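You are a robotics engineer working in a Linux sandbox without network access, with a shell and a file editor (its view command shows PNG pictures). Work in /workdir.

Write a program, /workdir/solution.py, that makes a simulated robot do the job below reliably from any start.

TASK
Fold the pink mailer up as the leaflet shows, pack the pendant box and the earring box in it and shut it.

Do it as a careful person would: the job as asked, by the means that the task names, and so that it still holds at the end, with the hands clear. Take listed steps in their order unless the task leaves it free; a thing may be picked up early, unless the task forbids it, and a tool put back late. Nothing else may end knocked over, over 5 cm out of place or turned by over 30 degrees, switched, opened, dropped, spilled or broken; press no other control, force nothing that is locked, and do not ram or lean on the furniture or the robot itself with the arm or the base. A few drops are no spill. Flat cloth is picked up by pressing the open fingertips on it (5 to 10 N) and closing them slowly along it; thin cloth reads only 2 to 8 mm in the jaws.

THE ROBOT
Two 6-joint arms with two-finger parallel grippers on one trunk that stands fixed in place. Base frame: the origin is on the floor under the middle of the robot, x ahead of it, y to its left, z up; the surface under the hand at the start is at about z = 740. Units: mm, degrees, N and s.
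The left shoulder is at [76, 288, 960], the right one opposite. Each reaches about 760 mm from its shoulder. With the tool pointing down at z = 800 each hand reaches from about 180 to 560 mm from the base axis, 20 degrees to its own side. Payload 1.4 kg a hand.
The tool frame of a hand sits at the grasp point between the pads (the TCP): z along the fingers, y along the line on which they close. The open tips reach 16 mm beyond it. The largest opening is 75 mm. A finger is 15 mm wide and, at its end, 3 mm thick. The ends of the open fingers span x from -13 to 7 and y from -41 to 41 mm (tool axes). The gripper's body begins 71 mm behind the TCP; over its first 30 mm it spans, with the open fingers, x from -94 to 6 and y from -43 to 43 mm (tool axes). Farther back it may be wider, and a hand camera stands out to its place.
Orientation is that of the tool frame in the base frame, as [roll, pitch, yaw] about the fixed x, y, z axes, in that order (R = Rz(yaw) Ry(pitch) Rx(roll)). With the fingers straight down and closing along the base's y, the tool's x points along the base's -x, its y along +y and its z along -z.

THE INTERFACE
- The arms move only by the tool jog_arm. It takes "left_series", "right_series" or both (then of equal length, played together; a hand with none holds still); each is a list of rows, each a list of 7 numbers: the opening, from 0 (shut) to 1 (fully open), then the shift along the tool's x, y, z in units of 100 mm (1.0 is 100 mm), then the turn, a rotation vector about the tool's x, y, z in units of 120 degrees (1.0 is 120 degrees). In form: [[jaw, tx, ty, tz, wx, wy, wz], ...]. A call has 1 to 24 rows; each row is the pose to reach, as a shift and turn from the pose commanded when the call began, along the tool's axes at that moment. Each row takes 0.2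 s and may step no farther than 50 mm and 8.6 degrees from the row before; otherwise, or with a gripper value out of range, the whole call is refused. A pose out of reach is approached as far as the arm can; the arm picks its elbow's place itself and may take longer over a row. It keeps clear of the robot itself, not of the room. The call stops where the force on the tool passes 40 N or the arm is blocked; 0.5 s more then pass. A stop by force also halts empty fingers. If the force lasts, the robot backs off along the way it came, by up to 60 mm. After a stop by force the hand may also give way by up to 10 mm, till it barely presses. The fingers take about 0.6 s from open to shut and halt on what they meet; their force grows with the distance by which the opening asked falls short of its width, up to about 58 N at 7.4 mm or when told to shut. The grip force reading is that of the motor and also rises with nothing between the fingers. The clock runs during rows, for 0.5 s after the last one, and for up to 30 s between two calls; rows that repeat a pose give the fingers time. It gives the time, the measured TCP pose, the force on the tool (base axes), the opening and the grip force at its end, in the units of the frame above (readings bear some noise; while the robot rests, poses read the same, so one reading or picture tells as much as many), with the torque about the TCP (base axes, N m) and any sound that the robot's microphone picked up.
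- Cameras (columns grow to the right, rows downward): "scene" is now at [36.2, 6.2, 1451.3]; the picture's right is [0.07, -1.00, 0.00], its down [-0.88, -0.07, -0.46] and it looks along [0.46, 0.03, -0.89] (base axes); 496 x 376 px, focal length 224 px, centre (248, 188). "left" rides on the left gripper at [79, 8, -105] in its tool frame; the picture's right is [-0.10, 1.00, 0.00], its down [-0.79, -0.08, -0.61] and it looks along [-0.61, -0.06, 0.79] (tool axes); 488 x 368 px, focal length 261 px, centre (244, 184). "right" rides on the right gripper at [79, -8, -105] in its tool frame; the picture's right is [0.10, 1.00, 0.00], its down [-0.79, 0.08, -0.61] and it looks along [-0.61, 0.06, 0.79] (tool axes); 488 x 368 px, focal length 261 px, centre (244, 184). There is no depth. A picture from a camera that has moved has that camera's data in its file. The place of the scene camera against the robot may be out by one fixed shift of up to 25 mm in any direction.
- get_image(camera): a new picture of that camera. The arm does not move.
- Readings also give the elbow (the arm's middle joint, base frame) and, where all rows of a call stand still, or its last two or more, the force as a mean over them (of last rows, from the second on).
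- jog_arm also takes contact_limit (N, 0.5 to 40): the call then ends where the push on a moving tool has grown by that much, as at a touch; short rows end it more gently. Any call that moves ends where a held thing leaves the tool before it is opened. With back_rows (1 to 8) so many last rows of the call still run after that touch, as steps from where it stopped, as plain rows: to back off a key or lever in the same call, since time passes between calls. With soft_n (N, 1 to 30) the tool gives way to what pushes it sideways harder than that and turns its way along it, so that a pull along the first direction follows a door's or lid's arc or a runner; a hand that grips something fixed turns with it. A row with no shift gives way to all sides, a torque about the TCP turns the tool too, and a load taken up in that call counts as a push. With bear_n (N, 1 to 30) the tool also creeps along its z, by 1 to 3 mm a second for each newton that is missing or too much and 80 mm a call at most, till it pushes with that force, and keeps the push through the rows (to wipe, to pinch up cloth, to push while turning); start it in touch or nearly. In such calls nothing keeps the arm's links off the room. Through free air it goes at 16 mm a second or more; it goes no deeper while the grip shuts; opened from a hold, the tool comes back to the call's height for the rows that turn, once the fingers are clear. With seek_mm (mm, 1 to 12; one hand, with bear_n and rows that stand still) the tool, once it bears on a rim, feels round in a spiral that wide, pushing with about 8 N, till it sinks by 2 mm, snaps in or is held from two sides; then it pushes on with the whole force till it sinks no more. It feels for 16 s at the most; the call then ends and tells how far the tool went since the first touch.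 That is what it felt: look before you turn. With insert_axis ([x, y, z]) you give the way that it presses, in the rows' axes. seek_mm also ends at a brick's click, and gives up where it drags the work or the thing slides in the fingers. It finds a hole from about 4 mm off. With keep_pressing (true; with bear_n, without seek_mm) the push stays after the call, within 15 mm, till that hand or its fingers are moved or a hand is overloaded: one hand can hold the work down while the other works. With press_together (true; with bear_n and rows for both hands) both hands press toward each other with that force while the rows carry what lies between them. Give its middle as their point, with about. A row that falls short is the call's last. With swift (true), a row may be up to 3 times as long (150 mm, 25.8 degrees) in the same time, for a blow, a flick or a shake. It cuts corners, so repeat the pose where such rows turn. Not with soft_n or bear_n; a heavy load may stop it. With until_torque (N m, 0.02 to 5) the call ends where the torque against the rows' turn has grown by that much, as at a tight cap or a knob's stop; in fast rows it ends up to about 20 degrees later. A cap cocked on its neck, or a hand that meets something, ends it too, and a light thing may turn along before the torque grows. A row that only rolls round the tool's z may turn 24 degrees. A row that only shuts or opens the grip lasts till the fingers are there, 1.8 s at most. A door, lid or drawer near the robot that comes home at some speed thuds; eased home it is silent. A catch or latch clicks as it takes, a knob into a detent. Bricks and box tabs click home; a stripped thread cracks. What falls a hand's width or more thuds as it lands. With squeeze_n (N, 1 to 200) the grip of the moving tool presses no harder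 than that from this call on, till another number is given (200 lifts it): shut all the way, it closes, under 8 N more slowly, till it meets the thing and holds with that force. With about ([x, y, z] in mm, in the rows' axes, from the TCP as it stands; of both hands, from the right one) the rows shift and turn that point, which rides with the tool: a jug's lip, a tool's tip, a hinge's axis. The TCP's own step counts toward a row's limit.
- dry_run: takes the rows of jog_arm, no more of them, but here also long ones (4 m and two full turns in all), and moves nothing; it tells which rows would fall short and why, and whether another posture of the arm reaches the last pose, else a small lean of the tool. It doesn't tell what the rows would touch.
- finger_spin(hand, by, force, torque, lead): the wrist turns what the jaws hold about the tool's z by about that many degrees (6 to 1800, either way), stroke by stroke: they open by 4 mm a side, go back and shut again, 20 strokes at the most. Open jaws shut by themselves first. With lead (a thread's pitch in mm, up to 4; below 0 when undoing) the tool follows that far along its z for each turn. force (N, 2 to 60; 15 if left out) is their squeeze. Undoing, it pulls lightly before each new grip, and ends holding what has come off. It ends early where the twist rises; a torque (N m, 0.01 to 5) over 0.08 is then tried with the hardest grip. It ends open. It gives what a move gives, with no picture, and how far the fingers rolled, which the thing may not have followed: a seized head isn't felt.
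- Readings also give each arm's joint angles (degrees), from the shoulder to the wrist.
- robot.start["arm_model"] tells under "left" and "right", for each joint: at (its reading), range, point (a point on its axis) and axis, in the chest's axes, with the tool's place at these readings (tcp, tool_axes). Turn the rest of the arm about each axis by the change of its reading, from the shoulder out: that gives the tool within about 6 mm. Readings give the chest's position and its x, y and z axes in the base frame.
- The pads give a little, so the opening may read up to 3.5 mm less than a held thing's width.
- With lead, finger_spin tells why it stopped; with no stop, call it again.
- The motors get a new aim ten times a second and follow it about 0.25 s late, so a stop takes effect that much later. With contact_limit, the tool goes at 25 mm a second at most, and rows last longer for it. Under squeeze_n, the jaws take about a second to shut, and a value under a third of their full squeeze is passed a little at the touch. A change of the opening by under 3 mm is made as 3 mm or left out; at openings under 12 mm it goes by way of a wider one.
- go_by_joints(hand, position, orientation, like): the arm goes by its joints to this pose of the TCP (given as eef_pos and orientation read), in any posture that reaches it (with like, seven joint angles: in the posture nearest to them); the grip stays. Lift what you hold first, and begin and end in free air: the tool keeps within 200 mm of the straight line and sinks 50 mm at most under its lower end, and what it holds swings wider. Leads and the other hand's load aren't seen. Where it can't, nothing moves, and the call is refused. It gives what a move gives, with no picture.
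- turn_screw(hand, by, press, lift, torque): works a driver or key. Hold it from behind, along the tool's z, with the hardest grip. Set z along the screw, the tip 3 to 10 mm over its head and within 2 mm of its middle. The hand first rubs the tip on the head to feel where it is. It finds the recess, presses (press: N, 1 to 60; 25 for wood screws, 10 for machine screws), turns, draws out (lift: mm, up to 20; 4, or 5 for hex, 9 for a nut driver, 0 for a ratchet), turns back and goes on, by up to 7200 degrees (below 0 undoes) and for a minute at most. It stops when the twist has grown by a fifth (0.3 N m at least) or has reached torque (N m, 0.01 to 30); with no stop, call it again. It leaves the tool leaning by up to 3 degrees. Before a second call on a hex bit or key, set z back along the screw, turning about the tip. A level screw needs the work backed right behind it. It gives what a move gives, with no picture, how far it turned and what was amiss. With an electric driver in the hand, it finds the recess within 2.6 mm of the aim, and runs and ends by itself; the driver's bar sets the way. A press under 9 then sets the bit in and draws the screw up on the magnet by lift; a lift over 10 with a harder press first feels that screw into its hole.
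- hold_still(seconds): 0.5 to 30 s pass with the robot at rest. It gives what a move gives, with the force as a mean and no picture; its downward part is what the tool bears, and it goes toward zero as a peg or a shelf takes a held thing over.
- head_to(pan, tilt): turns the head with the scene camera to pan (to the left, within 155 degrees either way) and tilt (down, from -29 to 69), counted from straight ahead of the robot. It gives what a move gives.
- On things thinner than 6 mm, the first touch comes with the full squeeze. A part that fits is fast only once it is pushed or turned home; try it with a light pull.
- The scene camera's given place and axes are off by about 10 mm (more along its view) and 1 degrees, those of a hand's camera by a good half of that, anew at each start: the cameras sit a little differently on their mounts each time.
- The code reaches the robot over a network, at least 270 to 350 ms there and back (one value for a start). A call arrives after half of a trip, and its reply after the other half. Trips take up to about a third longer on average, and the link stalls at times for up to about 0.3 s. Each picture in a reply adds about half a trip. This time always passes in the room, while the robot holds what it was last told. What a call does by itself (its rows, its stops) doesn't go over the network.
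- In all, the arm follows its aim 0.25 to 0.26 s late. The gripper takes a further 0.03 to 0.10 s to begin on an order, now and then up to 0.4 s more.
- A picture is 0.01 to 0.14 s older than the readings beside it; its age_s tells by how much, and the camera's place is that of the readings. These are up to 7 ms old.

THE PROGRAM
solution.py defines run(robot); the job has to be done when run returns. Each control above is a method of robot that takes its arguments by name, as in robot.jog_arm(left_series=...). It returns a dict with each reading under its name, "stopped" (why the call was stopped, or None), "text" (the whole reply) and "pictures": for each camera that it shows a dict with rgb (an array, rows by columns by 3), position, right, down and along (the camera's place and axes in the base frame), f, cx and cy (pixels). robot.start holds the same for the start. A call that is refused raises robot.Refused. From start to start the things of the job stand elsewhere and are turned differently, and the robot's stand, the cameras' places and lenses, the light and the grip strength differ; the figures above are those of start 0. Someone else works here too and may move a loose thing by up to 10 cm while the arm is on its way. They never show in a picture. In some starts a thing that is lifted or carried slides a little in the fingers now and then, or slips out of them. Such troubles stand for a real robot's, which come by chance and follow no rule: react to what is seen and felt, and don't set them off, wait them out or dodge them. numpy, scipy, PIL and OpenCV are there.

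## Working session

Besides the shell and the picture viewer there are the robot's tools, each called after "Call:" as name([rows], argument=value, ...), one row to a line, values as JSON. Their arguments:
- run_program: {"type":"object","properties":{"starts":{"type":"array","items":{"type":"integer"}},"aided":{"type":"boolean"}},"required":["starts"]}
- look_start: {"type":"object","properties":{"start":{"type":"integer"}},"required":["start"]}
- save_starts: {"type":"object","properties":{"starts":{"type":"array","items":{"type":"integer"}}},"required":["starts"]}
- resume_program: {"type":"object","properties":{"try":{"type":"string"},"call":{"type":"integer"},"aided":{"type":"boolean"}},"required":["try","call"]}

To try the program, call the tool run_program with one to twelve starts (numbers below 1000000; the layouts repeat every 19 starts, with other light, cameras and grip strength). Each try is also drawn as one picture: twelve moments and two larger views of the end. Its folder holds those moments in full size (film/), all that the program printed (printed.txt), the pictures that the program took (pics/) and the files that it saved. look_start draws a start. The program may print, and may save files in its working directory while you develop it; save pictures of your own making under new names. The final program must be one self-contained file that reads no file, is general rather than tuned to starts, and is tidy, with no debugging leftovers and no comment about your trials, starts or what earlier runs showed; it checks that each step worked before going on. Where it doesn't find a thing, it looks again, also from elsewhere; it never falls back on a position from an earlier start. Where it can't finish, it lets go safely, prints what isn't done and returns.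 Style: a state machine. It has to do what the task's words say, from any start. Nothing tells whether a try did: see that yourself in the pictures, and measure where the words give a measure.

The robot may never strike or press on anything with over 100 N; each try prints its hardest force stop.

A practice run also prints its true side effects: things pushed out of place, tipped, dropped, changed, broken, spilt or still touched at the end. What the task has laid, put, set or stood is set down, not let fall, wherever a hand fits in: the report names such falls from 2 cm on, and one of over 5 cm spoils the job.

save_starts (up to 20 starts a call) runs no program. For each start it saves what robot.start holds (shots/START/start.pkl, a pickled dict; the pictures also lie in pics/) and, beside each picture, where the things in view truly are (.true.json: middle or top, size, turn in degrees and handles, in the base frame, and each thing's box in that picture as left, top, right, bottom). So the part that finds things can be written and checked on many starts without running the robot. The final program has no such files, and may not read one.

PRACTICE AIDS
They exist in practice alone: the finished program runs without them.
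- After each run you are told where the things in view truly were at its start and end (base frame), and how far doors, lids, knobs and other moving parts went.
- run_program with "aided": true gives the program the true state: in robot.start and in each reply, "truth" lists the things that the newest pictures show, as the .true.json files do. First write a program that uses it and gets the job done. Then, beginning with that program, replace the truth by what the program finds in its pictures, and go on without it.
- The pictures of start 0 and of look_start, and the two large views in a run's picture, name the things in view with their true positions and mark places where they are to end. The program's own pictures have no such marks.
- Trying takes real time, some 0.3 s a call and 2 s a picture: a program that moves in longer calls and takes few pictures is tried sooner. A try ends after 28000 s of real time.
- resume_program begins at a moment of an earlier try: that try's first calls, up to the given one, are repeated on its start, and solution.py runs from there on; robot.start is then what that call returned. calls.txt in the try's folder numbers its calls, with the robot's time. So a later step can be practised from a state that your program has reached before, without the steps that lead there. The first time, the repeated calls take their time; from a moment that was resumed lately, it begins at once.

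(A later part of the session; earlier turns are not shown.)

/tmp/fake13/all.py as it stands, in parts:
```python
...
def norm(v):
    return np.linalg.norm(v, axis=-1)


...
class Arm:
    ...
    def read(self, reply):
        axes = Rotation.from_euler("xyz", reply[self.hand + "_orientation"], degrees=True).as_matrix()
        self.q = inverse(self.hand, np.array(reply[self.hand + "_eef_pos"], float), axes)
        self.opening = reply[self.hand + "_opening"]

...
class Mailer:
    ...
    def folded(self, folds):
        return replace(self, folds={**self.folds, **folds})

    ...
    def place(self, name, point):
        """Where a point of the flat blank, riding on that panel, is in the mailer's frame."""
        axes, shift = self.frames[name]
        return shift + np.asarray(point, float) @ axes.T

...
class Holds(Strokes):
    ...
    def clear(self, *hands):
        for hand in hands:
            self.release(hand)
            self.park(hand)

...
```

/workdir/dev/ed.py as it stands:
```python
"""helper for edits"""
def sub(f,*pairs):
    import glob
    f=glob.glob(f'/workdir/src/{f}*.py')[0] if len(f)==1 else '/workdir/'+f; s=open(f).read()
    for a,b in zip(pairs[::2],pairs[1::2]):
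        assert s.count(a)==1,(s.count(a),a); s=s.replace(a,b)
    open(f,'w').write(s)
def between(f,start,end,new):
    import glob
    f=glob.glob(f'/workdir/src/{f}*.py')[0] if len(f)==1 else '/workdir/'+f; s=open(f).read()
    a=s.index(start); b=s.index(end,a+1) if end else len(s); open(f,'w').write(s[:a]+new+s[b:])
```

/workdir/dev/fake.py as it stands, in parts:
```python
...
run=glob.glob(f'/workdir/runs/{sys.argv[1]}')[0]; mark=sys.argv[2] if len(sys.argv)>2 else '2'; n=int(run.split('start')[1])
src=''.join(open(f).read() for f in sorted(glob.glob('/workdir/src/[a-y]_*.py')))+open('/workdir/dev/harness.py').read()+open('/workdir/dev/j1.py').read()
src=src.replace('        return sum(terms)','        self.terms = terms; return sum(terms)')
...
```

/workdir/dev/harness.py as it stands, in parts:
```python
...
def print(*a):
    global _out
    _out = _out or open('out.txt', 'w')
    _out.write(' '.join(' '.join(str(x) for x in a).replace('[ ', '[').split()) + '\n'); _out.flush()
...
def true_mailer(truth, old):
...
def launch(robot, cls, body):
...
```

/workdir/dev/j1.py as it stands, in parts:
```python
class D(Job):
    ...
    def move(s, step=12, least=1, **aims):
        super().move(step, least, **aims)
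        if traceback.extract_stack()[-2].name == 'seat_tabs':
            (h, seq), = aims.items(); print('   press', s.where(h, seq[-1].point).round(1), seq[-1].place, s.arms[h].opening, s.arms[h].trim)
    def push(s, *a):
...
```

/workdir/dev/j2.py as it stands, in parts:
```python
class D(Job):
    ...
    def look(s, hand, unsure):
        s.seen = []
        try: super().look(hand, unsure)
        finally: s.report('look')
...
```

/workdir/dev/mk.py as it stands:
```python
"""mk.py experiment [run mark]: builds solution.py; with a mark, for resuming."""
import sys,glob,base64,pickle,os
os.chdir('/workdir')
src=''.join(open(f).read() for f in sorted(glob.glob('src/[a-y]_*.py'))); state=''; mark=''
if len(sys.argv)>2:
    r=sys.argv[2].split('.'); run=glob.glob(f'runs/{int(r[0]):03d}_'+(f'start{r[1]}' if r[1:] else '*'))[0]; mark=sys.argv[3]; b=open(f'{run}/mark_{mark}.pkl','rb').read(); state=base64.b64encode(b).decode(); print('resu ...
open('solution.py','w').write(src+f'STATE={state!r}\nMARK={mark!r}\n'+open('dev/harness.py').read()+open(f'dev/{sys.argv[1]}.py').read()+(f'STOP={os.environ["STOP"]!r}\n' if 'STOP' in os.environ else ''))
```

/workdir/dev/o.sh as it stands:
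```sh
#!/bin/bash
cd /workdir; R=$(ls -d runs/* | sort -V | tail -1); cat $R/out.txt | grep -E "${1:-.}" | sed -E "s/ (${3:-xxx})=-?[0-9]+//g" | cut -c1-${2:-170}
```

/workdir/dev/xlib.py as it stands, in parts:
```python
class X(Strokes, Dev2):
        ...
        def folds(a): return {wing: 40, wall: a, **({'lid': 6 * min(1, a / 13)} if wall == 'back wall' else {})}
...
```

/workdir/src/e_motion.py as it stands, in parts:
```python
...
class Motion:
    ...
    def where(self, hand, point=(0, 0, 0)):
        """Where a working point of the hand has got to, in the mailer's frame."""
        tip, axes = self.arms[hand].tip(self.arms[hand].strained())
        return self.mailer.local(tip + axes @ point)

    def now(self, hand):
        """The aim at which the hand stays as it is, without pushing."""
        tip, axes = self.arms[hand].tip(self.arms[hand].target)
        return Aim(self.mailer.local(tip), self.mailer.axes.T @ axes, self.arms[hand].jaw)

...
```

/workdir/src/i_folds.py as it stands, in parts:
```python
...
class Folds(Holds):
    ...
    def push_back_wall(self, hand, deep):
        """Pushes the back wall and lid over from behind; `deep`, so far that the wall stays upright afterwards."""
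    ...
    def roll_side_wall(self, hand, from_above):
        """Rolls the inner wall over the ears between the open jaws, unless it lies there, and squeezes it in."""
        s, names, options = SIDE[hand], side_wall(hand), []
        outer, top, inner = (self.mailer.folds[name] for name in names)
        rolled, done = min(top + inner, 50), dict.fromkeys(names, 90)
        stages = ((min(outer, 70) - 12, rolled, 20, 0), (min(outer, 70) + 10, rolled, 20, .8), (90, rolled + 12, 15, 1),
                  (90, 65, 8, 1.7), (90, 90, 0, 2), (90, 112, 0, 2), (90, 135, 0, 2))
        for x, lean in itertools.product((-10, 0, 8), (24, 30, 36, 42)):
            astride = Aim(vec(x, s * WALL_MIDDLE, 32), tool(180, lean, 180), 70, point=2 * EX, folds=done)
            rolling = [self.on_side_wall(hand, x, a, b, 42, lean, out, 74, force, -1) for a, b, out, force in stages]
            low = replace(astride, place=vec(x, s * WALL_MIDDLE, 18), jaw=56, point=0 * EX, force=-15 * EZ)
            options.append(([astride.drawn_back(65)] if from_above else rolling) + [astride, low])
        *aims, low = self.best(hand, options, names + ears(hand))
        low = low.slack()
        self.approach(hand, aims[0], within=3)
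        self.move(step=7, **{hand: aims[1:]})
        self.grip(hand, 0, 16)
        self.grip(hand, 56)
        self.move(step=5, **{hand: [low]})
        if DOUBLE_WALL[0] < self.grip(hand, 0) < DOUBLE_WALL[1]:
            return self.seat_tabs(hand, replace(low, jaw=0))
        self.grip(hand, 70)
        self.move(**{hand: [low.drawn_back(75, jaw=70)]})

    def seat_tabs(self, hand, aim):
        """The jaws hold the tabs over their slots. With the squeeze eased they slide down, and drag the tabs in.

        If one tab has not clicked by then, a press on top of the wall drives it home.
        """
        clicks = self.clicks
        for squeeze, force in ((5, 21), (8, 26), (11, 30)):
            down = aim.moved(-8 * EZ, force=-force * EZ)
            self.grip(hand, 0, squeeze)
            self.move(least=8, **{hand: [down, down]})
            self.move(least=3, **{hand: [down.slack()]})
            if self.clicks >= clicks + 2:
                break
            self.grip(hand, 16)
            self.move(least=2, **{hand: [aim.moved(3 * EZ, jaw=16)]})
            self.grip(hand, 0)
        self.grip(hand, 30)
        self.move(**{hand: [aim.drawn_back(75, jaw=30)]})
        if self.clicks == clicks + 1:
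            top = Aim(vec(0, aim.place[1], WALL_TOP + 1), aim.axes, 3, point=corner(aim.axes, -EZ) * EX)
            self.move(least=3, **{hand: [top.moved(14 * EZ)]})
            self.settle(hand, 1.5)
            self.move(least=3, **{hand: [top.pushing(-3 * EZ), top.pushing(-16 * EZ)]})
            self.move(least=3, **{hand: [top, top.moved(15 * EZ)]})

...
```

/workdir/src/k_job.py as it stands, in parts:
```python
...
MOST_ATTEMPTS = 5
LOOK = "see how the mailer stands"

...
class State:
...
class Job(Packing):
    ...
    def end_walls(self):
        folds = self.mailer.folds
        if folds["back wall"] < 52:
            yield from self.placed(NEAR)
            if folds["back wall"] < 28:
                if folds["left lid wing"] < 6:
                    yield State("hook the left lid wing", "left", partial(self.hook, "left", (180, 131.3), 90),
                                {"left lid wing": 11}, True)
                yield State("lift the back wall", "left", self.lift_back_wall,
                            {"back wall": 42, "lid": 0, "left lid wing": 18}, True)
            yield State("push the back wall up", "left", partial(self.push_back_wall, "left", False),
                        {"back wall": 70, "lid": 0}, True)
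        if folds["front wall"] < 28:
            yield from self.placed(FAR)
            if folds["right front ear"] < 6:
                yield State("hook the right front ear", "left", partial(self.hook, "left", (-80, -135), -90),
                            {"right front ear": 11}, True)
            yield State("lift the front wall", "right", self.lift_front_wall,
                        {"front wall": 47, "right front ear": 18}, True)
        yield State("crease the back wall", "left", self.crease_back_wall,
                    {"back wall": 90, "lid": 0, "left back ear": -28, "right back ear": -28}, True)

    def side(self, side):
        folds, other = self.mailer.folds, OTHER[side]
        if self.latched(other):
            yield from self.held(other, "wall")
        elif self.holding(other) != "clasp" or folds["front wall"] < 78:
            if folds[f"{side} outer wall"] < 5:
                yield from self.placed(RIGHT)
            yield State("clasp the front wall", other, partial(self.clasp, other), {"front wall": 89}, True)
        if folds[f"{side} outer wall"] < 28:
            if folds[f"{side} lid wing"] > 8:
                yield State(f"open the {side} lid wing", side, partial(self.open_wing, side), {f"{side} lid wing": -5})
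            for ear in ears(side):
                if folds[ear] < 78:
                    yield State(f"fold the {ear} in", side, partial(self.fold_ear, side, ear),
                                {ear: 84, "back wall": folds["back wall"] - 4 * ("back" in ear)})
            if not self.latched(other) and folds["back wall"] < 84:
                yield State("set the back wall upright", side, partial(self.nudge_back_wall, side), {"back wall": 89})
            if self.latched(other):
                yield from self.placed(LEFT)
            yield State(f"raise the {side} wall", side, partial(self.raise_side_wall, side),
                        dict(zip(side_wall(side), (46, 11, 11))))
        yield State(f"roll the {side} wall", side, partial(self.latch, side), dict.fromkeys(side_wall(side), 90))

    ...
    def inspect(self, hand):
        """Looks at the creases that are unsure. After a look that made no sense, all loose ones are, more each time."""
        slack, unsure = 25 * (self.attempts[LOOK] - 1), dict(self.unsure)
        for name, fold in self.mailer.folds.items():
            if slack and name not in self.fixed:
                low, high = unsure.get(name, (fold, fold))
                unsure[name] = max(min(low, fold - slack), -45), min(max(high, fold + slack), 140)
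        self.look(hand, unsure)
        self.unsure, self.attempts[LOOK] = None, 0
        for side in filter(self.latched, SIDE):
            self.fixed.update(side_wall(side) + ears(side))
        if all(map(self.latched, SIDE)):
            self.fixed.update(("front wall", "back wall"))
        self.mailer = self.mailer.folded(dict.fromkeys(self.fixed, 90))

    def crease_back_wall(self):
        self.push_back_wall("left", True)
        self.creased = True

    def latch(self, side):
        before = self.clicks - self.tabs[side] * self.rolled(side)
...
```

Call:
resume_program(try="110_start7", call=324, aided=true)

```text
start 7: the program ran to its end; ended at 918 s after 56 calls; force stops 0; side effects: mailer is still touched; mailer front is still touched; picture: runs/122_start7/film.png
truly, at the start (base frame, mm): pink mailer middle [290.0, 56.0, 741.0], turned -68.0 degrees; pendant box middle [389.0, -315.0, 757.0], turned -173.0 degrees; pink mailer inside top [293.0, 57.0, 743.0], turned -68.0 degrees; earring box middle [376.0, -210.0, 757.0], turned -173.0 degrees; order board middle [383.0, -265.0, 744.0], turned -173.0 degrees; pink mailer front wall middle [211.0, 24.0, 741.0], turned to 0.0 degrees (shut 90.0, open 0.0); pink mailer back wall middle [369.0, 88.0, 741.0], turned to -0.0 degrees (shut 90.0, open 0.0); pink mailer right outer wall middle [335.0, -55.0, 741.0], turned to -0.0 degrees (shut 90.0, open 0.0); pink mailer left outer wall middle [245.0, 167.0, 741.0], turned to -0.0 degrees (shut 90.0, open 0.0); pink mailer right inner wall middle [360.0, -120.0, 741.0], turned to 0.0 degrees (shut 90.0, open 0.0); pink mailer right front ear middle [252.0, -76.0, 741.0], turned to -0.0 degrees (shut 90.0, open 0.0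); pink mailer left front ear middle [171.0, 125.0, 741.0], turned to -0.0 degrees (shut 90.0, open 0.0); pink mailer right back ear middle [408.0, -14.0, 741.0], turned to 0.0 degrees (shut 90.0, open 0.0); pink mailer left back ear middle [327.0, 188.0, 741.0], turned to 0.0 degrees (shut 90.0, open 0.0); pink mailer right wall top middle [348.0, -88.0, 741.0], turned to 0.0 degrees (shut 90.0, open 0.0); pink mailer left wall top middle [232.0, 199.0, 741.0], turned to 0.0 degrees (shut 90.0, open 0.0)
truly, at the end (base frame, mm): pink mailer middle [395.0, 187.0, 742.0], turned -89.0 degrees; pink mailer inside top [399.0, 187.0, 743.0], turned -89.0 degrees; pink mailer front wall middle [339.0, 186.0, 773.0], turned to 87.0 degrees (shut 90.0, open 0.0); pink mailer right wall top middle [395.0, 102.0, 805.0], turned to 79.8 degrees (shut 90.0, open 0.0); pink mailer left front ear middle [338.0, 295.0, 772.0], turned to -0.9 degrees (shut 90.0, open 0.0); pink mailer right front ear middle [364.0, 101.0, 773.0], turned to 89.5 degrees (shut 90.0, open 0.0); pink mailer right inner wall middle [395.0, 105.0, 775.0], turned to 99.4 degrees (shut 90.0, open 0.0); pink mailer right outer wall middle [395.0, 98.0, 773.0], turned to 89.6 degrees (shut 90.0, open 0.0); pink mailer left outer wall middle [393.0, 307.0, 742.0], turned to 0.1 degrees (shut 90.0, open 0.0); pink mailer right back ear middle [427.0, 102.0, 773.0], turned to 89.5 degrees (shut 90.0, open 0.0); pink mailer right lid wing middle [454.0, 87.0, 857.0], turned to 0.0 degrees (shut 90.0, open 0.0); pink mailer back wall middle [450.0, 187.0, 773.0], turned to 87.9 degrees (shut 90.0, open 0.0); pink mailer left back ear middle [453.0, 296.0, 771.0], turned to -10.5 degrees (shut 90.0, open 0.0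); pink mailer lid middle [453.0, 187.0, 857.0], turned to -0.8 degrees (shut 90.0, open 0.0); pink mailer left inner wall middle [393.0, 376.0, 742.0], turned to -0.0 degrees (shut 90.0, open 0.0); pink mailer left lid wing middle [446.0, 286.0, 857.0], turned to 16.5 degrees (shut 90.0, open 0.0)
truly, parts that move: pink mailer front wall turns from 90 (shut) to 0 (open) degrees: 0 at the start, 0 to 89.7 on the way, 87 at the end; pink mailer back wall turns from 90 (shut) to 0 (open) degrees: -0 at the start, -0.1 to 148.6 on the way, 87.9 at the end; pink mailer right outer wall turns from 90 (shut) to 0 (open) degrees: -0 at the start, -0.9 to 90.4 on the way, 89.6 at the end; pink mailer left outer wall turns from 90 (shut) to 0 (open) degrees: -0 at the start, -0 to 1.9 on the way, 0.1 at the end; pink mailer right inner wall turns from 90 (shut) to 0 (open) degrees: 0 at the start, -0.1 to 110.6 on the way, 99.4 at the end; pink mailer right front ear turns from 90 (shut) to 0 (open) degrees: -0 at the start, -0 to 164.1 on the way, 89.5 at the end; pink mailer left front ear turns from 90 (shut) to 0 (open) degrees: -0 at the start, -1.2 to 0.2 on the way, -0.9 at the end; pink mailer right back ear turns from 90 (shut) to 0 (open) degrees: 0 at the start, -25.7 to 162.6 on the way, 89.5 at the end
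```

```bash
cd /workdir && dev/o.sh . 150 | grep -v "^press" | tail -36
```

```text
17 roll the right wall [call 324 t 860 cpu 1]
hold off left clasp [5. -3.8 -0.5]
plan r cost [0 0 0 2 5 6 5 6 7] lean 24 to 180 cam -180
glance 0.000/41 at [378. 195. 1.] off [-3.1 6. -0.4]
~ 329 r tip [ -7. -208. 60.] aim [ -8. -207. 61.] jaw 74 m [3. -6. 0.] bw=80 rfe=85 rbe=84 row=46 rwt=17 riw=1
~ 332 r tip [ -6. -170. 88.] aim [ -8. -174. 88.] jaw 74 m [3. -6. 0.] bw=80 rfe=86 rbe=84 row=60 rwt=18 riw=1
~ 335 r tip [ -8. -106. 94.] aim [ -8. -100. 98.] jaw 74 m [5. -6. 1.] bw=80 rfe=90 rbe=90 row=90 rwt=30 riw=6
~ 338 r tip [-8. -90. 81.] aim [-8. -84. 85.] jaw 74 m [4. -6. 1.] bw=80 rfe=90 rbe=90 row=90 rwt=57 riw=12
~ 341 r tip [-7. -87. 72.] aim [-8. -78. 72.] jaw 74 m [5. -6. 1.] bw=81 rfe=90 rbe=90 row=90 rwt=65 riw=27
~ 344 r tip [-7. -88. 54.] aim [-8. -80. 55.] jaw 74 m [5. -6. 1.] bw=82 rfe=90 rbe=90 row=90 rwt=71 riw=50
~ 347 r tip [-5. -93. 43.] aim [-8. -88. 39.] jaw 74 m [5. -6. 1.] bw=82 rfe=90 rbe=90 row=90 rwt=78 riw=62
~ 350 r tip [-4. -78. 37.] aim [-8. -85. 33.] jaw 70 m [5. -6. 1.] bw=83 rfe=89 rbe=89 row=87 rwt=76 riw=56
grip r 17.5
~ 353 r tip [-4. -82. 35.] aim [-8. -85. 33.] jaw 18 m [5. -6. 1.] bw=83 rfe=90 rbe=92 row=90 rwt=81 riw=85
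~ 356 r tip [-4. -81. 35.] aim [-8. -85. 33.] jaw 56 m [5. -6. 1.] bw=83 rfe=89 rbe=89 row=87 rwt=73 riw=67
~ 359 r tip [-5. -80. 24.] aim [-10. -85. 18.] jaw 56 m [5. -6. 1.] bw=83 rfe=89 rbe=89 row=88 rwt=76 riw=72
grip r 8.2
~ 362 r tip [-6. -87. 21.] aim [-10. -85. 18.] jaw 8 m [5. -6. 0.] bw=83 rfe=90 rbe=90 row=90 rwt=70 riw=111
grip r 9.2
~ 365 r tip [-6. -87. 21.] aim [-10. -85. 18.] jaw 9 m [5. -6. 0.] bw=83 rfe=90 rbe=90 row=90 rwt=70 riw=110
SOUND 366 heard: click, click {}
~ 368 r tip [-6. -87. 10.] aim [-10. -85. 10.] jaw 9 m [6. -6. 1.] bw=88 rfe=90 rbe=90 row=90 rwt=81 riw=100
~ 371 r tip [-7. -85. 10.] aim [-10. -85. 10.] jaw 9 m [6. -6. 1.] bw=88 rfe=90 rbe=90 row=90 rwt=81 riw=100
~ 374 r tip [-9. -87. 6.] aim [-10. -85. 10.] jaw 9 m [6. -6. 1.] bw=88 rfe=90 rbe=90 row=90 rwt=81 riw=100
~ 377 r tip [-8. -88. 7.] aim [-10. -85. 10.] jaw 30 m [6. -6. 1.] bw=88 rfe=90 rbe=90 row=90 rwt=80 riw=99
~ 380 r tip [-40. -85. 85.] aim [-41. -85. 87.] jaw 30 m [6. -6. 1.] bw=88 rfe=90 rbe=90 row=90 rwt=80 riw=99
STOPPED
END cpu 1 wall 47 calls 380
```

```bash
cd /workdir && python3 - <<'E'
exec(open('dev/ed.py').read())
sub('i', "def seat_tabs(self, hand, aim):", "def seat_tabs(self, hand, aim, stays):",
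 "If one tab has not clicked by then, a press on top of the wall drives it home.", "If they are not both in by then, and the wall stays rolled by itself, a press on its top drives them home.",
 "if self.clicks == clicks + 1:", "if self.clicks < clicks + 2 and (stays or self.clicks > clicks):",
 "self.seat_tabs(hand, replace(low, jaw=0))", "self.seat_tabs(hand, replace(low, jaw=0), from_above)")
sub('k', """        if folds[f"{side} outer wall"] < 28:
""", """        if folds[f"{side} outer wall"] < 28 and folds[f"{side} wall top"] + folds[f"{side} inner wall"] < 50:
""",
"""        yield State("crease the back wall", "left", self.crease_back_wall,
""", """        yield State(CREASE, "left", partial(self.push_back_wall, "left", True),
""",
'''LOOK = "see how the mailer stands"''', '''LOOK, CREASE = "see how the mailer stands", "crease the back wall"''',
"""    def crease_back_wall(self):
        self.push_back_wall("left", True)
        self.creased = True

""", "",
"""        self.unsure, self.attempts[LOOK] = None, 0
""", """        self.unsure, self.attempts[LOOK] = None, 0
        self.creased |= self.attempts[CREASE] > 0 and self.mailer.folds["back wall"] > 90.5 - 3 * self.attempts[CREASE]
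""")
E
python3 - <<'E'
import re
s=open('/workdir/dev/j1.py').read()
s=s.replace("if traceback.extract_stack()[-2].name == 'seat_tabs':","if traceback.extract_stack()[-2].name == 'seat_tabs' and norm(list(aims.values())[0][-1].force) > 10:").replace(", seq[-1].place, s.arms[h].opening, s.arms[h].trim)",", norm(seq[-1].force), s.robot.last[h + '_ft_force'])")
open('/workdir/dev/j1.py','w').write(s)
E
STOP="hold the right wall" python3 dev/mk.py j1 110.12 17; grep -n "" runs/110_start10/out.txt | cut -c1-150 | head -24
```

```text
resume 110_start12 call 320
1:1 survey the table [call 0 t 0 cpu 1]
2:cal 427.2 227.4 -2.3 gauge [-7.3 -3.3 -0.7] worst 2.8 edge 234.0 {'board': array([476., -143., -24.]), 'pendant box': array([498., -97., -26.]), 'ea
3:2 move the mailer to work on the back wall [call 75 t 220 cpu 30]
4:plan l cost [0] lean 12 to 114 cam 180
5:plan r cost [1] lean 23 to -150 cam 180
6:look 0.000/61 at [326. 193. -1.] off [-0.1 -0.3 0.2]
7:3 hook the left lid wing [call 87 t 254 cpu 31]
8:plan l cost [2 3] lean 29 to -111 cam 175
9:grip l 71.2
10:look 0.000/74 0.000/98 at [328. 195. -0.] off [1.3 0.5 0.2]
11:4 hook the left lid wing [call 104 t 286 cpu 33]
12:plan l cost [2 3] lean 29 to -111 cam 175
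13:grip l 72.6
14:look 0.000/22 0.000/29 at [327. 196. 0.] off [0.1 -0.2 0.1]
15:5 hook the left lid wing [call 117 t 316 cpu 34]
16:plan l cost [2 3] lean 29 to -111 cam 175
17:grip l 72.6
18:look 0.000/22 0.000/29 at [328. 199. 1.] off [0.2 0.1 0.1]
19:6 hook the left lid wing [call 132 t 347 cpu 35]
20:plan l cost [2 3] lean 29 to -111 cam 175
21:grip l 72.8
22:look 0.000/86 0.000/94 at [328. 200. 1.] off [0.3 -0.1 0.2]
23:7 hook the left lid wing [call 149 t 381 cpu 37]
24:STOPPED
```

Call:
resume_program(try="110_start12", call=320, aided=true)

```text
start 12: the program ran to its end; ended at 1135 s after 131 calls; force stops 0; side effects: mailer is still touched; mailer front is still touched; picture: runs/123_start12/film.png
truly, at the start (base frame, mm): pink mailer middle [290.0, 248.0, 741.0], turned -66.0 degrees; pendant box middle [371.0, -163.0, 757.0], turned -172.0 degrees; pink mailer inside top [293.0, 249.0, 743.0], turned -66.0 degrees; earring box middle [357.0, -59.0, 757.0], turned -172.0 degrees; pink mailer back wall middle [368.0, 282.0, 741.0], turned to -0.0 degrees (shut 90.0, open 0.0); pink mailer front wall middle [212.0, 213.0, 741.0], turned to 0.0 degrees (shut 90.0, open 0.0); order board middle [364.0, -114.0, 744.0], turned -172.0 degrees; pink mailer left outer wall middle [242.0, 358.0, 741.0], turned to -0.0 degrees (shut 90.0, open 0.0); pink mailer right outer wall middle [338.0, 138.0, 741.0], turned to -0.0 degrees (shut 90.0, open 0.0); pink mailer left back ear middle [323.0, 381.0, 741.0], turned to 0.0 degrees (shut 90.0, open 0.0); pink mailer right back ear middle [410.0, 182.0, 741.0], turned to 0.0 degrees (shut 90.0, open 0.0); pink mailer right inner wall middle [365.0, 74.0, 741.0], turned to 0.0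 degrees (shut 90.0, open 0.0); pink mailer left front ear middle [169.0, 314.0, 741.0], turned to -0.0 degrees (shut 90.0, open 0.0); pink mailer right front ear middle [256.0, 114.0, 741.0], turned to -0.0 degrees (shut 90.0, open 0.0); pink mailer left wall top middle [228.0, 390.0, 741.0], turned to 0.0 degrees (shut 90.0, open 0.0); pink mailer lid middle [445.0, 315.0, 741.0], turned to -0.0 degrees (shut 90.0, open 0.0)
truly, at the end (base frame, mm): pink mailer middle [398.0, 256.0, 741.0], turned -89.0 degrees; pendant box middle [371.0, -163.0, 757.0], turned -172.0 degrees; pink mailer inside top [402.0, 256.0, 743.0], turned -89.0 degrees; earring box middle [357.0, -59.0, 757.0], turned -172.0 degrees; pink mailer front wall middle [345.0, 255.0, 773.0], turned to 90.1 degrees (shut 90.0, open 0.0); pink mailer left front ear middle [343.0, 364.0, 772.0], turned to -0.8 degrees (shut 90.0, open 0.0); pink mailer left outer wall middle [397.0, 376.0, 742.0], turned to 0.1 degrees (shut 90.0, open 0.0); pink mailer back wall middle [459.0, 257.0, 772.0], turned to 77.9 degrees (shut 90.0, open 0.0); pink mailer left back ear middle [462.0, 365.0, 770.0], turned to -10.4 degrees (shut 90.0, open 0.0); pink mailer right inner wall middle [400.0, 106.0, 792.0], turned to 52.3 degrees (shut 90.0, open 0.0); pink mailer right front ear middle [369.0, 167.0, 772.0], turned to 82.1 degrees (shut 90.0, open 0.0); pink mailer left inner wall middle [396.0, 445.0, 742.0], turned to -0.0 degrees (shut 90.0, open 0.0); pink mailer right lid wing middle [479.0, 157.0, 854.0], turned to -3.6 degrees (shut 90.0, open 0.0); pink mailer right back ear middle [437.0, 169.0, 776.0], turned to 83.5 degrees (shut 90.0, open 0.0); pink mailer left lid wing middle [469.0, 356.0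, 856.0], turned to 16.8 degrees (shut 90.0, open 0.0); pink mailer right wall top middle [401.0, 104.0, 759.0], turned to 32.2 degrees (shut 90.0, open 0.0)
truly, parts that move: pink mailer back wall turns from 90 (shut) to 0 (open) degrees: -0 at the start, -0.1 to 148.2 on the way, 77.9 at the end; pink mailer front wall turns from 90 (shut) to 0 (open) degrees: 0 at the start, 0 to 90.2 on the way, 90.1 at the end; pink mailer left outer wall turns from 90 (shut) to 0 (open) degrees: -0 at the start, -0 to 2.4 on the way, 0.1 at the end; pink mailer right outer wall turns from 90 (shut) to 0 (open) degrees: -0 at the start, -0.8 to 90.4 on the way, 13.4 at the end; pink mailer left back ear turns from 90 (shut) to 0 (open) degrees: 0 at the start, -24.3 to 0.2 on the way, -10.4 at the end; pink mailer right back ear turns from 90 (shut) to 0 (open) degrees: 0 at the start, -24.3 to 162.3 on the way, 83.5 at the end; pink mailer right inner wall turns from 90 (shut) to 0 (open) degrees: 0 at the start, -0.1 to 114.6 on the way, 52.3 at the end; pink mailer left front ear turns from 90 (shut) to 0 (open) degrees: -0 at the start, -1.2 to 0.2 on the way, -0.8 at the end
```

```bash
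cd /workdir && dev/o.sh . 150; for f in runs/10[35]_start*/out.txt runs/110_start*/out.txt; do awk -v f=$f '/^[0-9]+ hook/{n=$0; on=1; g="";next} on&&/^plan/{p=$0} on&&/^grip/{g=$3} on&&/^look/{l=$0; sub(/.*at/,"",l); sub(/off \[[^]]*\]/,"",l); split(n,a," "); print f, a[4], substr(p,index(p,"lean")), "grip", g, l; on=0}' $f; done | sed 's/runs.//; s/.out.txt//; s/fw=[0-9()]*//; s/bw=[0-9()]*//' | grep left | cut -c1-100
```

```text
17 roll the right wall [call 320 t 830 cpu 1]
plan r cost [0 0 1 5 12 13 9 10 22] lean 36 to 180 cam -180
grip r 9.1
grip r 8.4
grip r 9.1
press [-6.9 -81.8 15.9] 21.0 [0.2, -2.7, 16.1]
grip r 8.4
grip r 9.1
press [-7. -83.2 18.2] 26.0 [-1.0, -2.5, 15.9]
grip r 8.4
grip r 9.1
press [-8.2 -83.2 21.6] 30.0 [-2.1, -3.4, 16.6]
grip r 8.4
!! ['latch']
Could not roll the right wall: the tabs of the right wall have not clicked.
relocate 0.000/0 at [391. 251. 2.] off [2.2 3.5 0.4]
resync r [0.1 0.4 -1.1 0.7 -0.1 0. ]
look 0.000/45 0.007/76 at [391. 249. 2.] off [1.6 1.5 0.2] fw=87 bw=80 L=3(0) lbe=-12 lw=17 rfe=84 rbe=84 rw=-0 row=50 rwt=52(41) riw=54(65)
18 roll the right wall [call 360 t 911 cpu 5]
plan r cost [0 0 3 5 13 13 8 9 16] lean 36 to 180 cam -180
grip r 2.3
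grip r 2.3
!! ['latch']
Could not roll the right wall: the tabs of the right wall have not clicked.
relocate 0.000/3 at [390. 249. 2.] off [1.2 1.5 0.1]
look 0.000/63 0.003/48 at [389. 248. 2.] off [0.7 0.8 0. ] fw=87 bw=81 lbe=-11 lw=17 rfe=83 rbe=87(84) rw=-0(-3) row=13 rwt=42(33) riw=45(54)
19 roll the right wall [call 379 t 953 cpu 10]
plan r cost [9 0 3 4 11 12 8 9 16] lean 36 to 180 cam -180
grip r 2.3
grip r 1.9
!! ['latch']
Could not roll the right wall: the tabs of the right wall have not clicked.
relocate 0.037/83 at [389. 249. 2.] off [-9.9 -1.5 1.6]
look 0.108/62 0.000/79 at [398. 253. 0.] off [-1.1 2.2 0.2] fw=75(52) bw=79 lbe=-11 lw=17 rfe=83 rbe=85 rw=-0(-4) row=13 rwt=45(32) riw=42(53)
!! ['inspect', 'look', 'look']
Could not see how the mailer stands: the mailer does not look as expected.
relocate 0.053/58 at [398. 253. 0.] off [-1.1 2.2 0.2]
look 0.001/76 0.003/60 0.000/51 at [400. 252. 0.] off [1.2 1.5 0. ] fw=51 bw=79 lbe=-10 lw=17 lwt=4(0) rfe=85(82) rbe=85 rw=-3 row=13 rwt=45(32) riw=4
20 clasp the front wall [call 411 t 1039 cpu 30]
plan l cost [28 26] lean 35 to 94 cam 88
grip l 2.3
look 0.001/55 0.000/50 at [390. 253. 2.] off [0.8 1.8 -0. ] fw=90 bw=78 lbe=-11 lw=17 lwt=4(0) rfe=85(82) rbe=85 rw=-2 row=15 rwt=45(32) riw=41(53)
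21 roll the right wall [call 428 t 1084 cpu 31]
hold off left clasp [9.1 -1.1 -0.1]
plan r cost [6 0 4 6 15 13 9 10 24] lean 42 to 180 cam -180
grip r 2.3
grip r 2.3
!! ['latch']
Could not roll the right wall: the tabs of the right wall have not clicked.
relocate 0.000/5 at [390. 254. 2.] off [1.2 2.9 0.1]
hold off left clasp [8.6 -2.4 -0.2]
look 0.000/53 0.000/70 at [389. 252. 2.] off [0. 0.8 0.3] fw=90 bw=78 lbe=-11 lw=17 lwt=4(-0) rfe=83 rbe=88(84) rw=-2 row=12 rwt=45(32) riw=42(52)
22 roll the right wall [call 451 t 1134 cpu 36]
STOPPED
END cpu 36 wall 205 calls 451
103_start0 left lean 28 to -90 cam 180 grip 71.4  [315. 178. -0.]  lw=12
103_start1 left lean 28 to -90 cam 180 grip 71.3  [305. 192. -1.]  lw=2
103_start1 left lean 28 to -90 cam 180 grip 69.9  [305. 191. -1.]  lw=15
103_start12 left lean 28 to -90 cam 180 grip 70.3  [310. 236. 3.]  lw=14
103_start14 left lean 28 to -90 cam 180 grip 72.2  [283. 169. 5.] 
103_start14 left lean 28 to -90 cam 180 grip 71.3  [283. 168. 4.]  lw=15
103_start2 left lean 28 to -90 cam 180 grip 71.4  [314. 190. -2.] 
103_start2 left lean 28 to -90 cam 180 grip 72.4  [316. 191. -1.] 
103_start2 left lean 28 to -90 cam 180 grip 72.8  [314. 192. -1.]  lw=14
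103_start5 left lean 28 to -90 cam 180 grip 54.2  [304. 180. -4.]  lw=12
103_start9 left lean 28 to -90 cam 180 grip 70.6  [310. 182. 2.]  lw=7
105_start0 left lean 28 to -90 cam 180 grip 73.3  [316. 183. 1.]  lw=14
105_start1 left lean 28 to -90 cam 180 grip 72.5  [310. 191. -1.]  lw=7
105_start11 left lean 29 to -111 cam 175 grip 73.0  [310. 135. 3.]  lw=14
105_start12 left lean 28 to -90 cam 180 grip 72.6  [314. 233. 1.]  lw=12
105_start2 left lean 28 to -90 cam 180 grip 67.5  [310. 186. -1.]  lw=13
105_start4 left lean 29 to -111 cam 175 grip 71.7  [332. 190. -2.]  lw=13
105_start5 left lean 28 to -90 cam 180 grip 72.8  [309. 188. -0.]  lw=15
105_start9 left lean 28 to -90 cam 180 grip 68.0  [308. 184. 1.]  lw=15
110_start10 left lean 29 to -111 cam 175 grip 71.2  [328. 195. -0.] 
110_start10 left lean 29 to -111 cam 175 grip 72.6  [327. 196. 0.] 
110_start10 left lean 29 to -111 cam 175 grip 72.6  [328. 199. 1.] 
110_start10 left lean 29 to -111 cam 175 grip 72.8  [328. 200. 1.] 
110_start12 left lean 28 to -90 cam 180 grip 58.5  [313. 233. 1.]  lw=12
110_start13 left lean 29 to -111 cam 175 grip 72.0  [314. 192. 1.]  lw=13
110_start15 left lean 28 to -90 cam 180 grip 72.0  [314. 191. 1.]  lw=6
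110_start15 left lean 28 to -90 cam 180 grip 72.5  [314. 190. 0.]  lw=16
110_start17 left lean 29 to -111 cam 175 grip 71.6  [315. 193. -0.]  lw=14
110_start18 left lean 28 to -90 cam 180 grip 55.2  [317. 200. -1.]  lw=11
110_start4 left lean 29 to -111 cam 175 grip 71.1  [333. 190. -2.]  lw=14
110_start7 left lean 28 to -90 cam 180 grip 71.3  [314. 187. 3.] 
110_start7 left lean 28 to -90 cam 180 grip 72.6  [314. 188. 3.]  lw=14
110_start8 left lean 28 to -90 cam 180 grip 55.3  [307. 179. 2.]  lw=10
```

```bash
cd /workdir && sed -n 36,47p runs/110_start12/out.txt | cut -c1-140; cat dev/j1.py > dev/j2.py; cat >> dev/j2.py <<'E'
class E(D):
    def t(s, tag):
        for cam in ('scene', 'right'): s.robot.get_image(camera=cam)
        t = true_mailer(s.robot.truth.values(), s.mailer)[0]
        print(tag, 'bw %.1f lbe %.0f rbe %.0f L %.0f fw %.0f' % tuple(t.folds[k] for k in ('back wall', 'left back ear', 'right back ear', 'lid', 'front wall')), (np.array([t.x - s.mailer.x, t.y - s.mailer.y, t.yaw - s.mailer.yaw]) + s.gauge).round(), s.robot.last['left_ft_force'], s.where('left').round(), s.now('left').place.round())
    def move(s, step=12, least=1, **aims):
        super().move(step, least, **aims)
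        if traceback.extract_stack()[-2].name == 'push_back_wall':
            s.t(f'step {step}')
            if step == 5:
                for k in range(2): s.robot.hold_still(seconds=10); s.t(' dwell')
def body(s):
    for k in range(2):
        s.clear('right'); s.push_back_wall('left', True); s.mailer = s.mailer.folded({"back wall": 90, "lid": 0, "left back ear": -11, "right back ear": -11}); s.look('left', {'back wall': (70, 100)})
        s.robot.hold_still(seconds=30); s.t('rest')
def run(robot): launch(robot, E, body)
E
python3 dev/mk.py j2 110.12 $(grep "crease the back" runs/110_start12/out.txt | cut -d' ' -f1)
```

```text
grip r 2.7
look 0.000/62 0.000/63 at [360. 250. -1.] off [-1. 1.5 0.2] fw=43 bw=63 lw=22(19) rfe=23
9 crease the back wall [call 199 t 515 cpu 50]
plan l cost [11 12 3 1 0 0 0 0 0 1 1] lean 24 to 20 cam 119
plan r cost [23] lean 24 to -80 cam 167
pin at [ 10. -143.]
look 0.000/69 0.000/59 at [338. 247. 8.] off [1. 0.4 -0.1] fw=43 bw=86 lbe=-10 lw=21 rfe=23 rbe=-11
10 move the mailer to work on the right wall [call 228 t 602 cpu 59]
plan l cost [1] lean 11 to 90 cam 180
plan r cost [2] lean 11 to -90 cam 180
look 0.000/106 at [389. 248. 1.] off [0.4 0.6 0.1] fw=41 bw=83 lbe=-11 lw=21 rfe=23 rbe=-10
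11 clasp the front wall [call 243 t 642 cpu 61]
resume 110_start12 call 199
```

```bash
cd /workdir; ls; ls src dev; wc -l src/*.py; cat dev/j2.py | tail -60
```

```text
__pycache__
dev
old
pics
runs
shots
solution.py
src
start0
v
dev:
at.py
bundle.py
c4.py
cal4.py
d1.py
dbg.py
design.py
e1.py
e2.py
e3.py
e4.py
e5.py
ed.py
err.py
fake.py
fing.py
fk.sh
flatfit.py
harness.py
j1.py
j2.py
kin.py
last.py
last.sh
ld.py
lg.py
lib0.py
lib1.py
lib2.py
map.py
map2.py
mis.py
mk.py
mk.sh
mont.py
o.sh
pics.py
rect.py
runs
s.sh
shots
t1.py
t10.py
t11.py
t12.py
t2.py
t3.py
t4.py
t5.py
t6.py
t7.py
t8.py
t9.py
tab.py
top.py
top2.py
top3.py
tr.sh
trace.txt
trace2.txt
trk.py
v
vt.py
x1.py
x10.py
x2.py
x3.py
x4.py
x5.py
x6.py
x7.py
x8.py
x9.py
xlib.py
y1.py

src:
a_geom.py
b_arm.py
c_mailer.py
d_sight.py
e_motion.py
f_watch.py
g_strokes.py
h_holds.py
i_folds.py
j_pack.py
k_job.py
z_run.py
   106 src/a_geom.py
   224 src/b_arm.py
   122 src/c_mailer.py
   378 src/d_sight.py
   289 src/e_motion.py
   248 src/f_watch.py
   152 src/g_strokes.py
   184 src/h_holds.py
   293 src/i_folds.py
   119 src/j_pack.py
   298 src/k_job.py
     2 src/z_run.py
  2415 total
        s.seen = []; super().relocate(); s.report('relocate')
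    def fit_errors(s, *a):
        s.worst = super().fit_errors(*a); return s.worst
    def prepare(s):
        super().prepare(); s.seen = []
        if s.robot.truth: t = s.true(); s.gauge = np.array([s.mailer.x - t.x, s.mailer.y - t.y, s.mailer.yaw - t.yaw])
        print('   cal', brief(s.mailer), 'gauge', getattr(s, 'gauge', 0), 'worst %.1f' % s.worst, 'edge', s.front_edge, {k: np.array([b.x, b.y, b.yaw]).round() for k, b in s.blocks.items()}, 'leaflet', s.things.get('leaflet', np.zeros((1, 4)))[:, 0].min().round())
    def bear_down(s, hand, aim, kind, *a):
        if kind == 'pin': print('   pin at', aim.place[:2])
        super().bear_down(hand, aim, kind, *a)
    def move(s, step=12, least=1, **aims):
        super().move(step, least, **aims)
        if traceback.extract_stack()[-2].name == 'seat_tabs' and norm(list(aims.values())[0][-1].force) > 10:
            (h, seq), = aims.items(); print('   press', s.where(h, seq[-1].point).round(1), norm(seq[-1].force), s.robot.last[h + '_ft_force'])
    def push(s, *a):
        lag = super().push(*a); print('   lag %.1f' % lag); return lag
    def grip(s, hand, jaw, squeeze=FULL_SQUEEZE):
        o = super().grip(hand, jaw, squeeze)
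        if jaw == 0 and o > 1: print(f'   grip {hand[0]} {o}')
        return o
    def note(s, b):
        super().note(b); t = s.robot.truth.get(b.name)
        if t and s.calibrated: print('   box', b.name, np.array([b.x, b.y, b.yaw, b.floor]), 'true', np.array(t['centre']) + np.r_[s.gauge[:2], 0], t['yaw'], t.get('tilt'), 'local', s.mailer.local(b.centre))
    def perform(s, state):
        if not state.name.startswith('see'):
            s.k = getattr(s, 'k', 0) + 1; s.attempts[state.name] -= 1; s.k -= 1; save_mark(s, str(s.k + 1)); s.k += 1; s.attempts[state.name] += 1
            print(f'{s.k} {state.name} [call {s.robot.n} t {s.robot.last.get("time", 0):.0f} cpu {time.process_time():.0f}]')
            if STOP and re.search(STOP, state.name) or s.attempts[state.name] > REPEATS: raise SystemError('stop')
        for h, hold in s.holds.items():
            if hold.kind != 'pin' and hold.place is not None and norm(s.where(h) - hold.place) > 5: print('   hold off', h, hold.kind, s.where(h) - hold.place)
        if getattr(s, 'troubles', 0) > TROUBLES: raise SystemError('stop')
        super().perform(state)
    def recover(s, state, trouble):
        s.troubles = getattr(s, 'troubles', 0) + 1; print('  !!', [f.name for f in traceback.extract_tb(trouble.__traceback__)][3:]); super().recover(state, trouble)
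_resume = Arm.resume
def resume(a):
    lag = a.command - a.q - PLAY * a.drift - a.trim; c = _resume(a)
    if c: print('   resync', a.hand[0], lag)
    return c
Arm.resume = resume
def body(s):
    s.troubles = 0; s.run()
def run(robot): launch(robot, D, body)
STOP, TROUBLES, REPEATS = '', 5, 4
class E(D):
    def t(s, tag):
        for cam in ('scene', 'right'): s.robot.get_image(camera=cam)
        t = true_mailer(s.robot.truth.values(), s.mailer)[0]
        print(tag, 'bw %.1f lbe %.0f rbe %.0f L %.0f fw %.0f' % tuple(t.folds[k] for k in ('back wall', 'left back ear', 'right back ear', 'lid', 'front wall')), (np.array([t.x - s.mailer.x, t.y - s.mailer.y, t.yaw - s.mailer.yaw]) + s.gauge).round(), s.robot.last['left_ft_force'], s.where('left').round(), s.now('left').place.round())
    def move(s, step=12, least=1, **aims):
        super().move(step, least, **aims)
        if traceback.extract_stack()[-2].name == 'push_back_wall':
            s.t(f'step {step}')
            if step == 5:
                for k in range(2): s.robot.hold_still(seconds=10); s.t(' dwell')
def body(s):
    for k in range(2):
        s.clear('right'); s.push_back_wall('left', True); s.mailer = s.mailer.folded({"back wall": 90, "lid": 0, "left back ear": -11, "right back ear": -11}); s.look('left', {'back wall': (70, 100)})
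        s.robot.hold_still(seconds=30); s.t('rest')
def run(robot): launch(robot, E, body)
```

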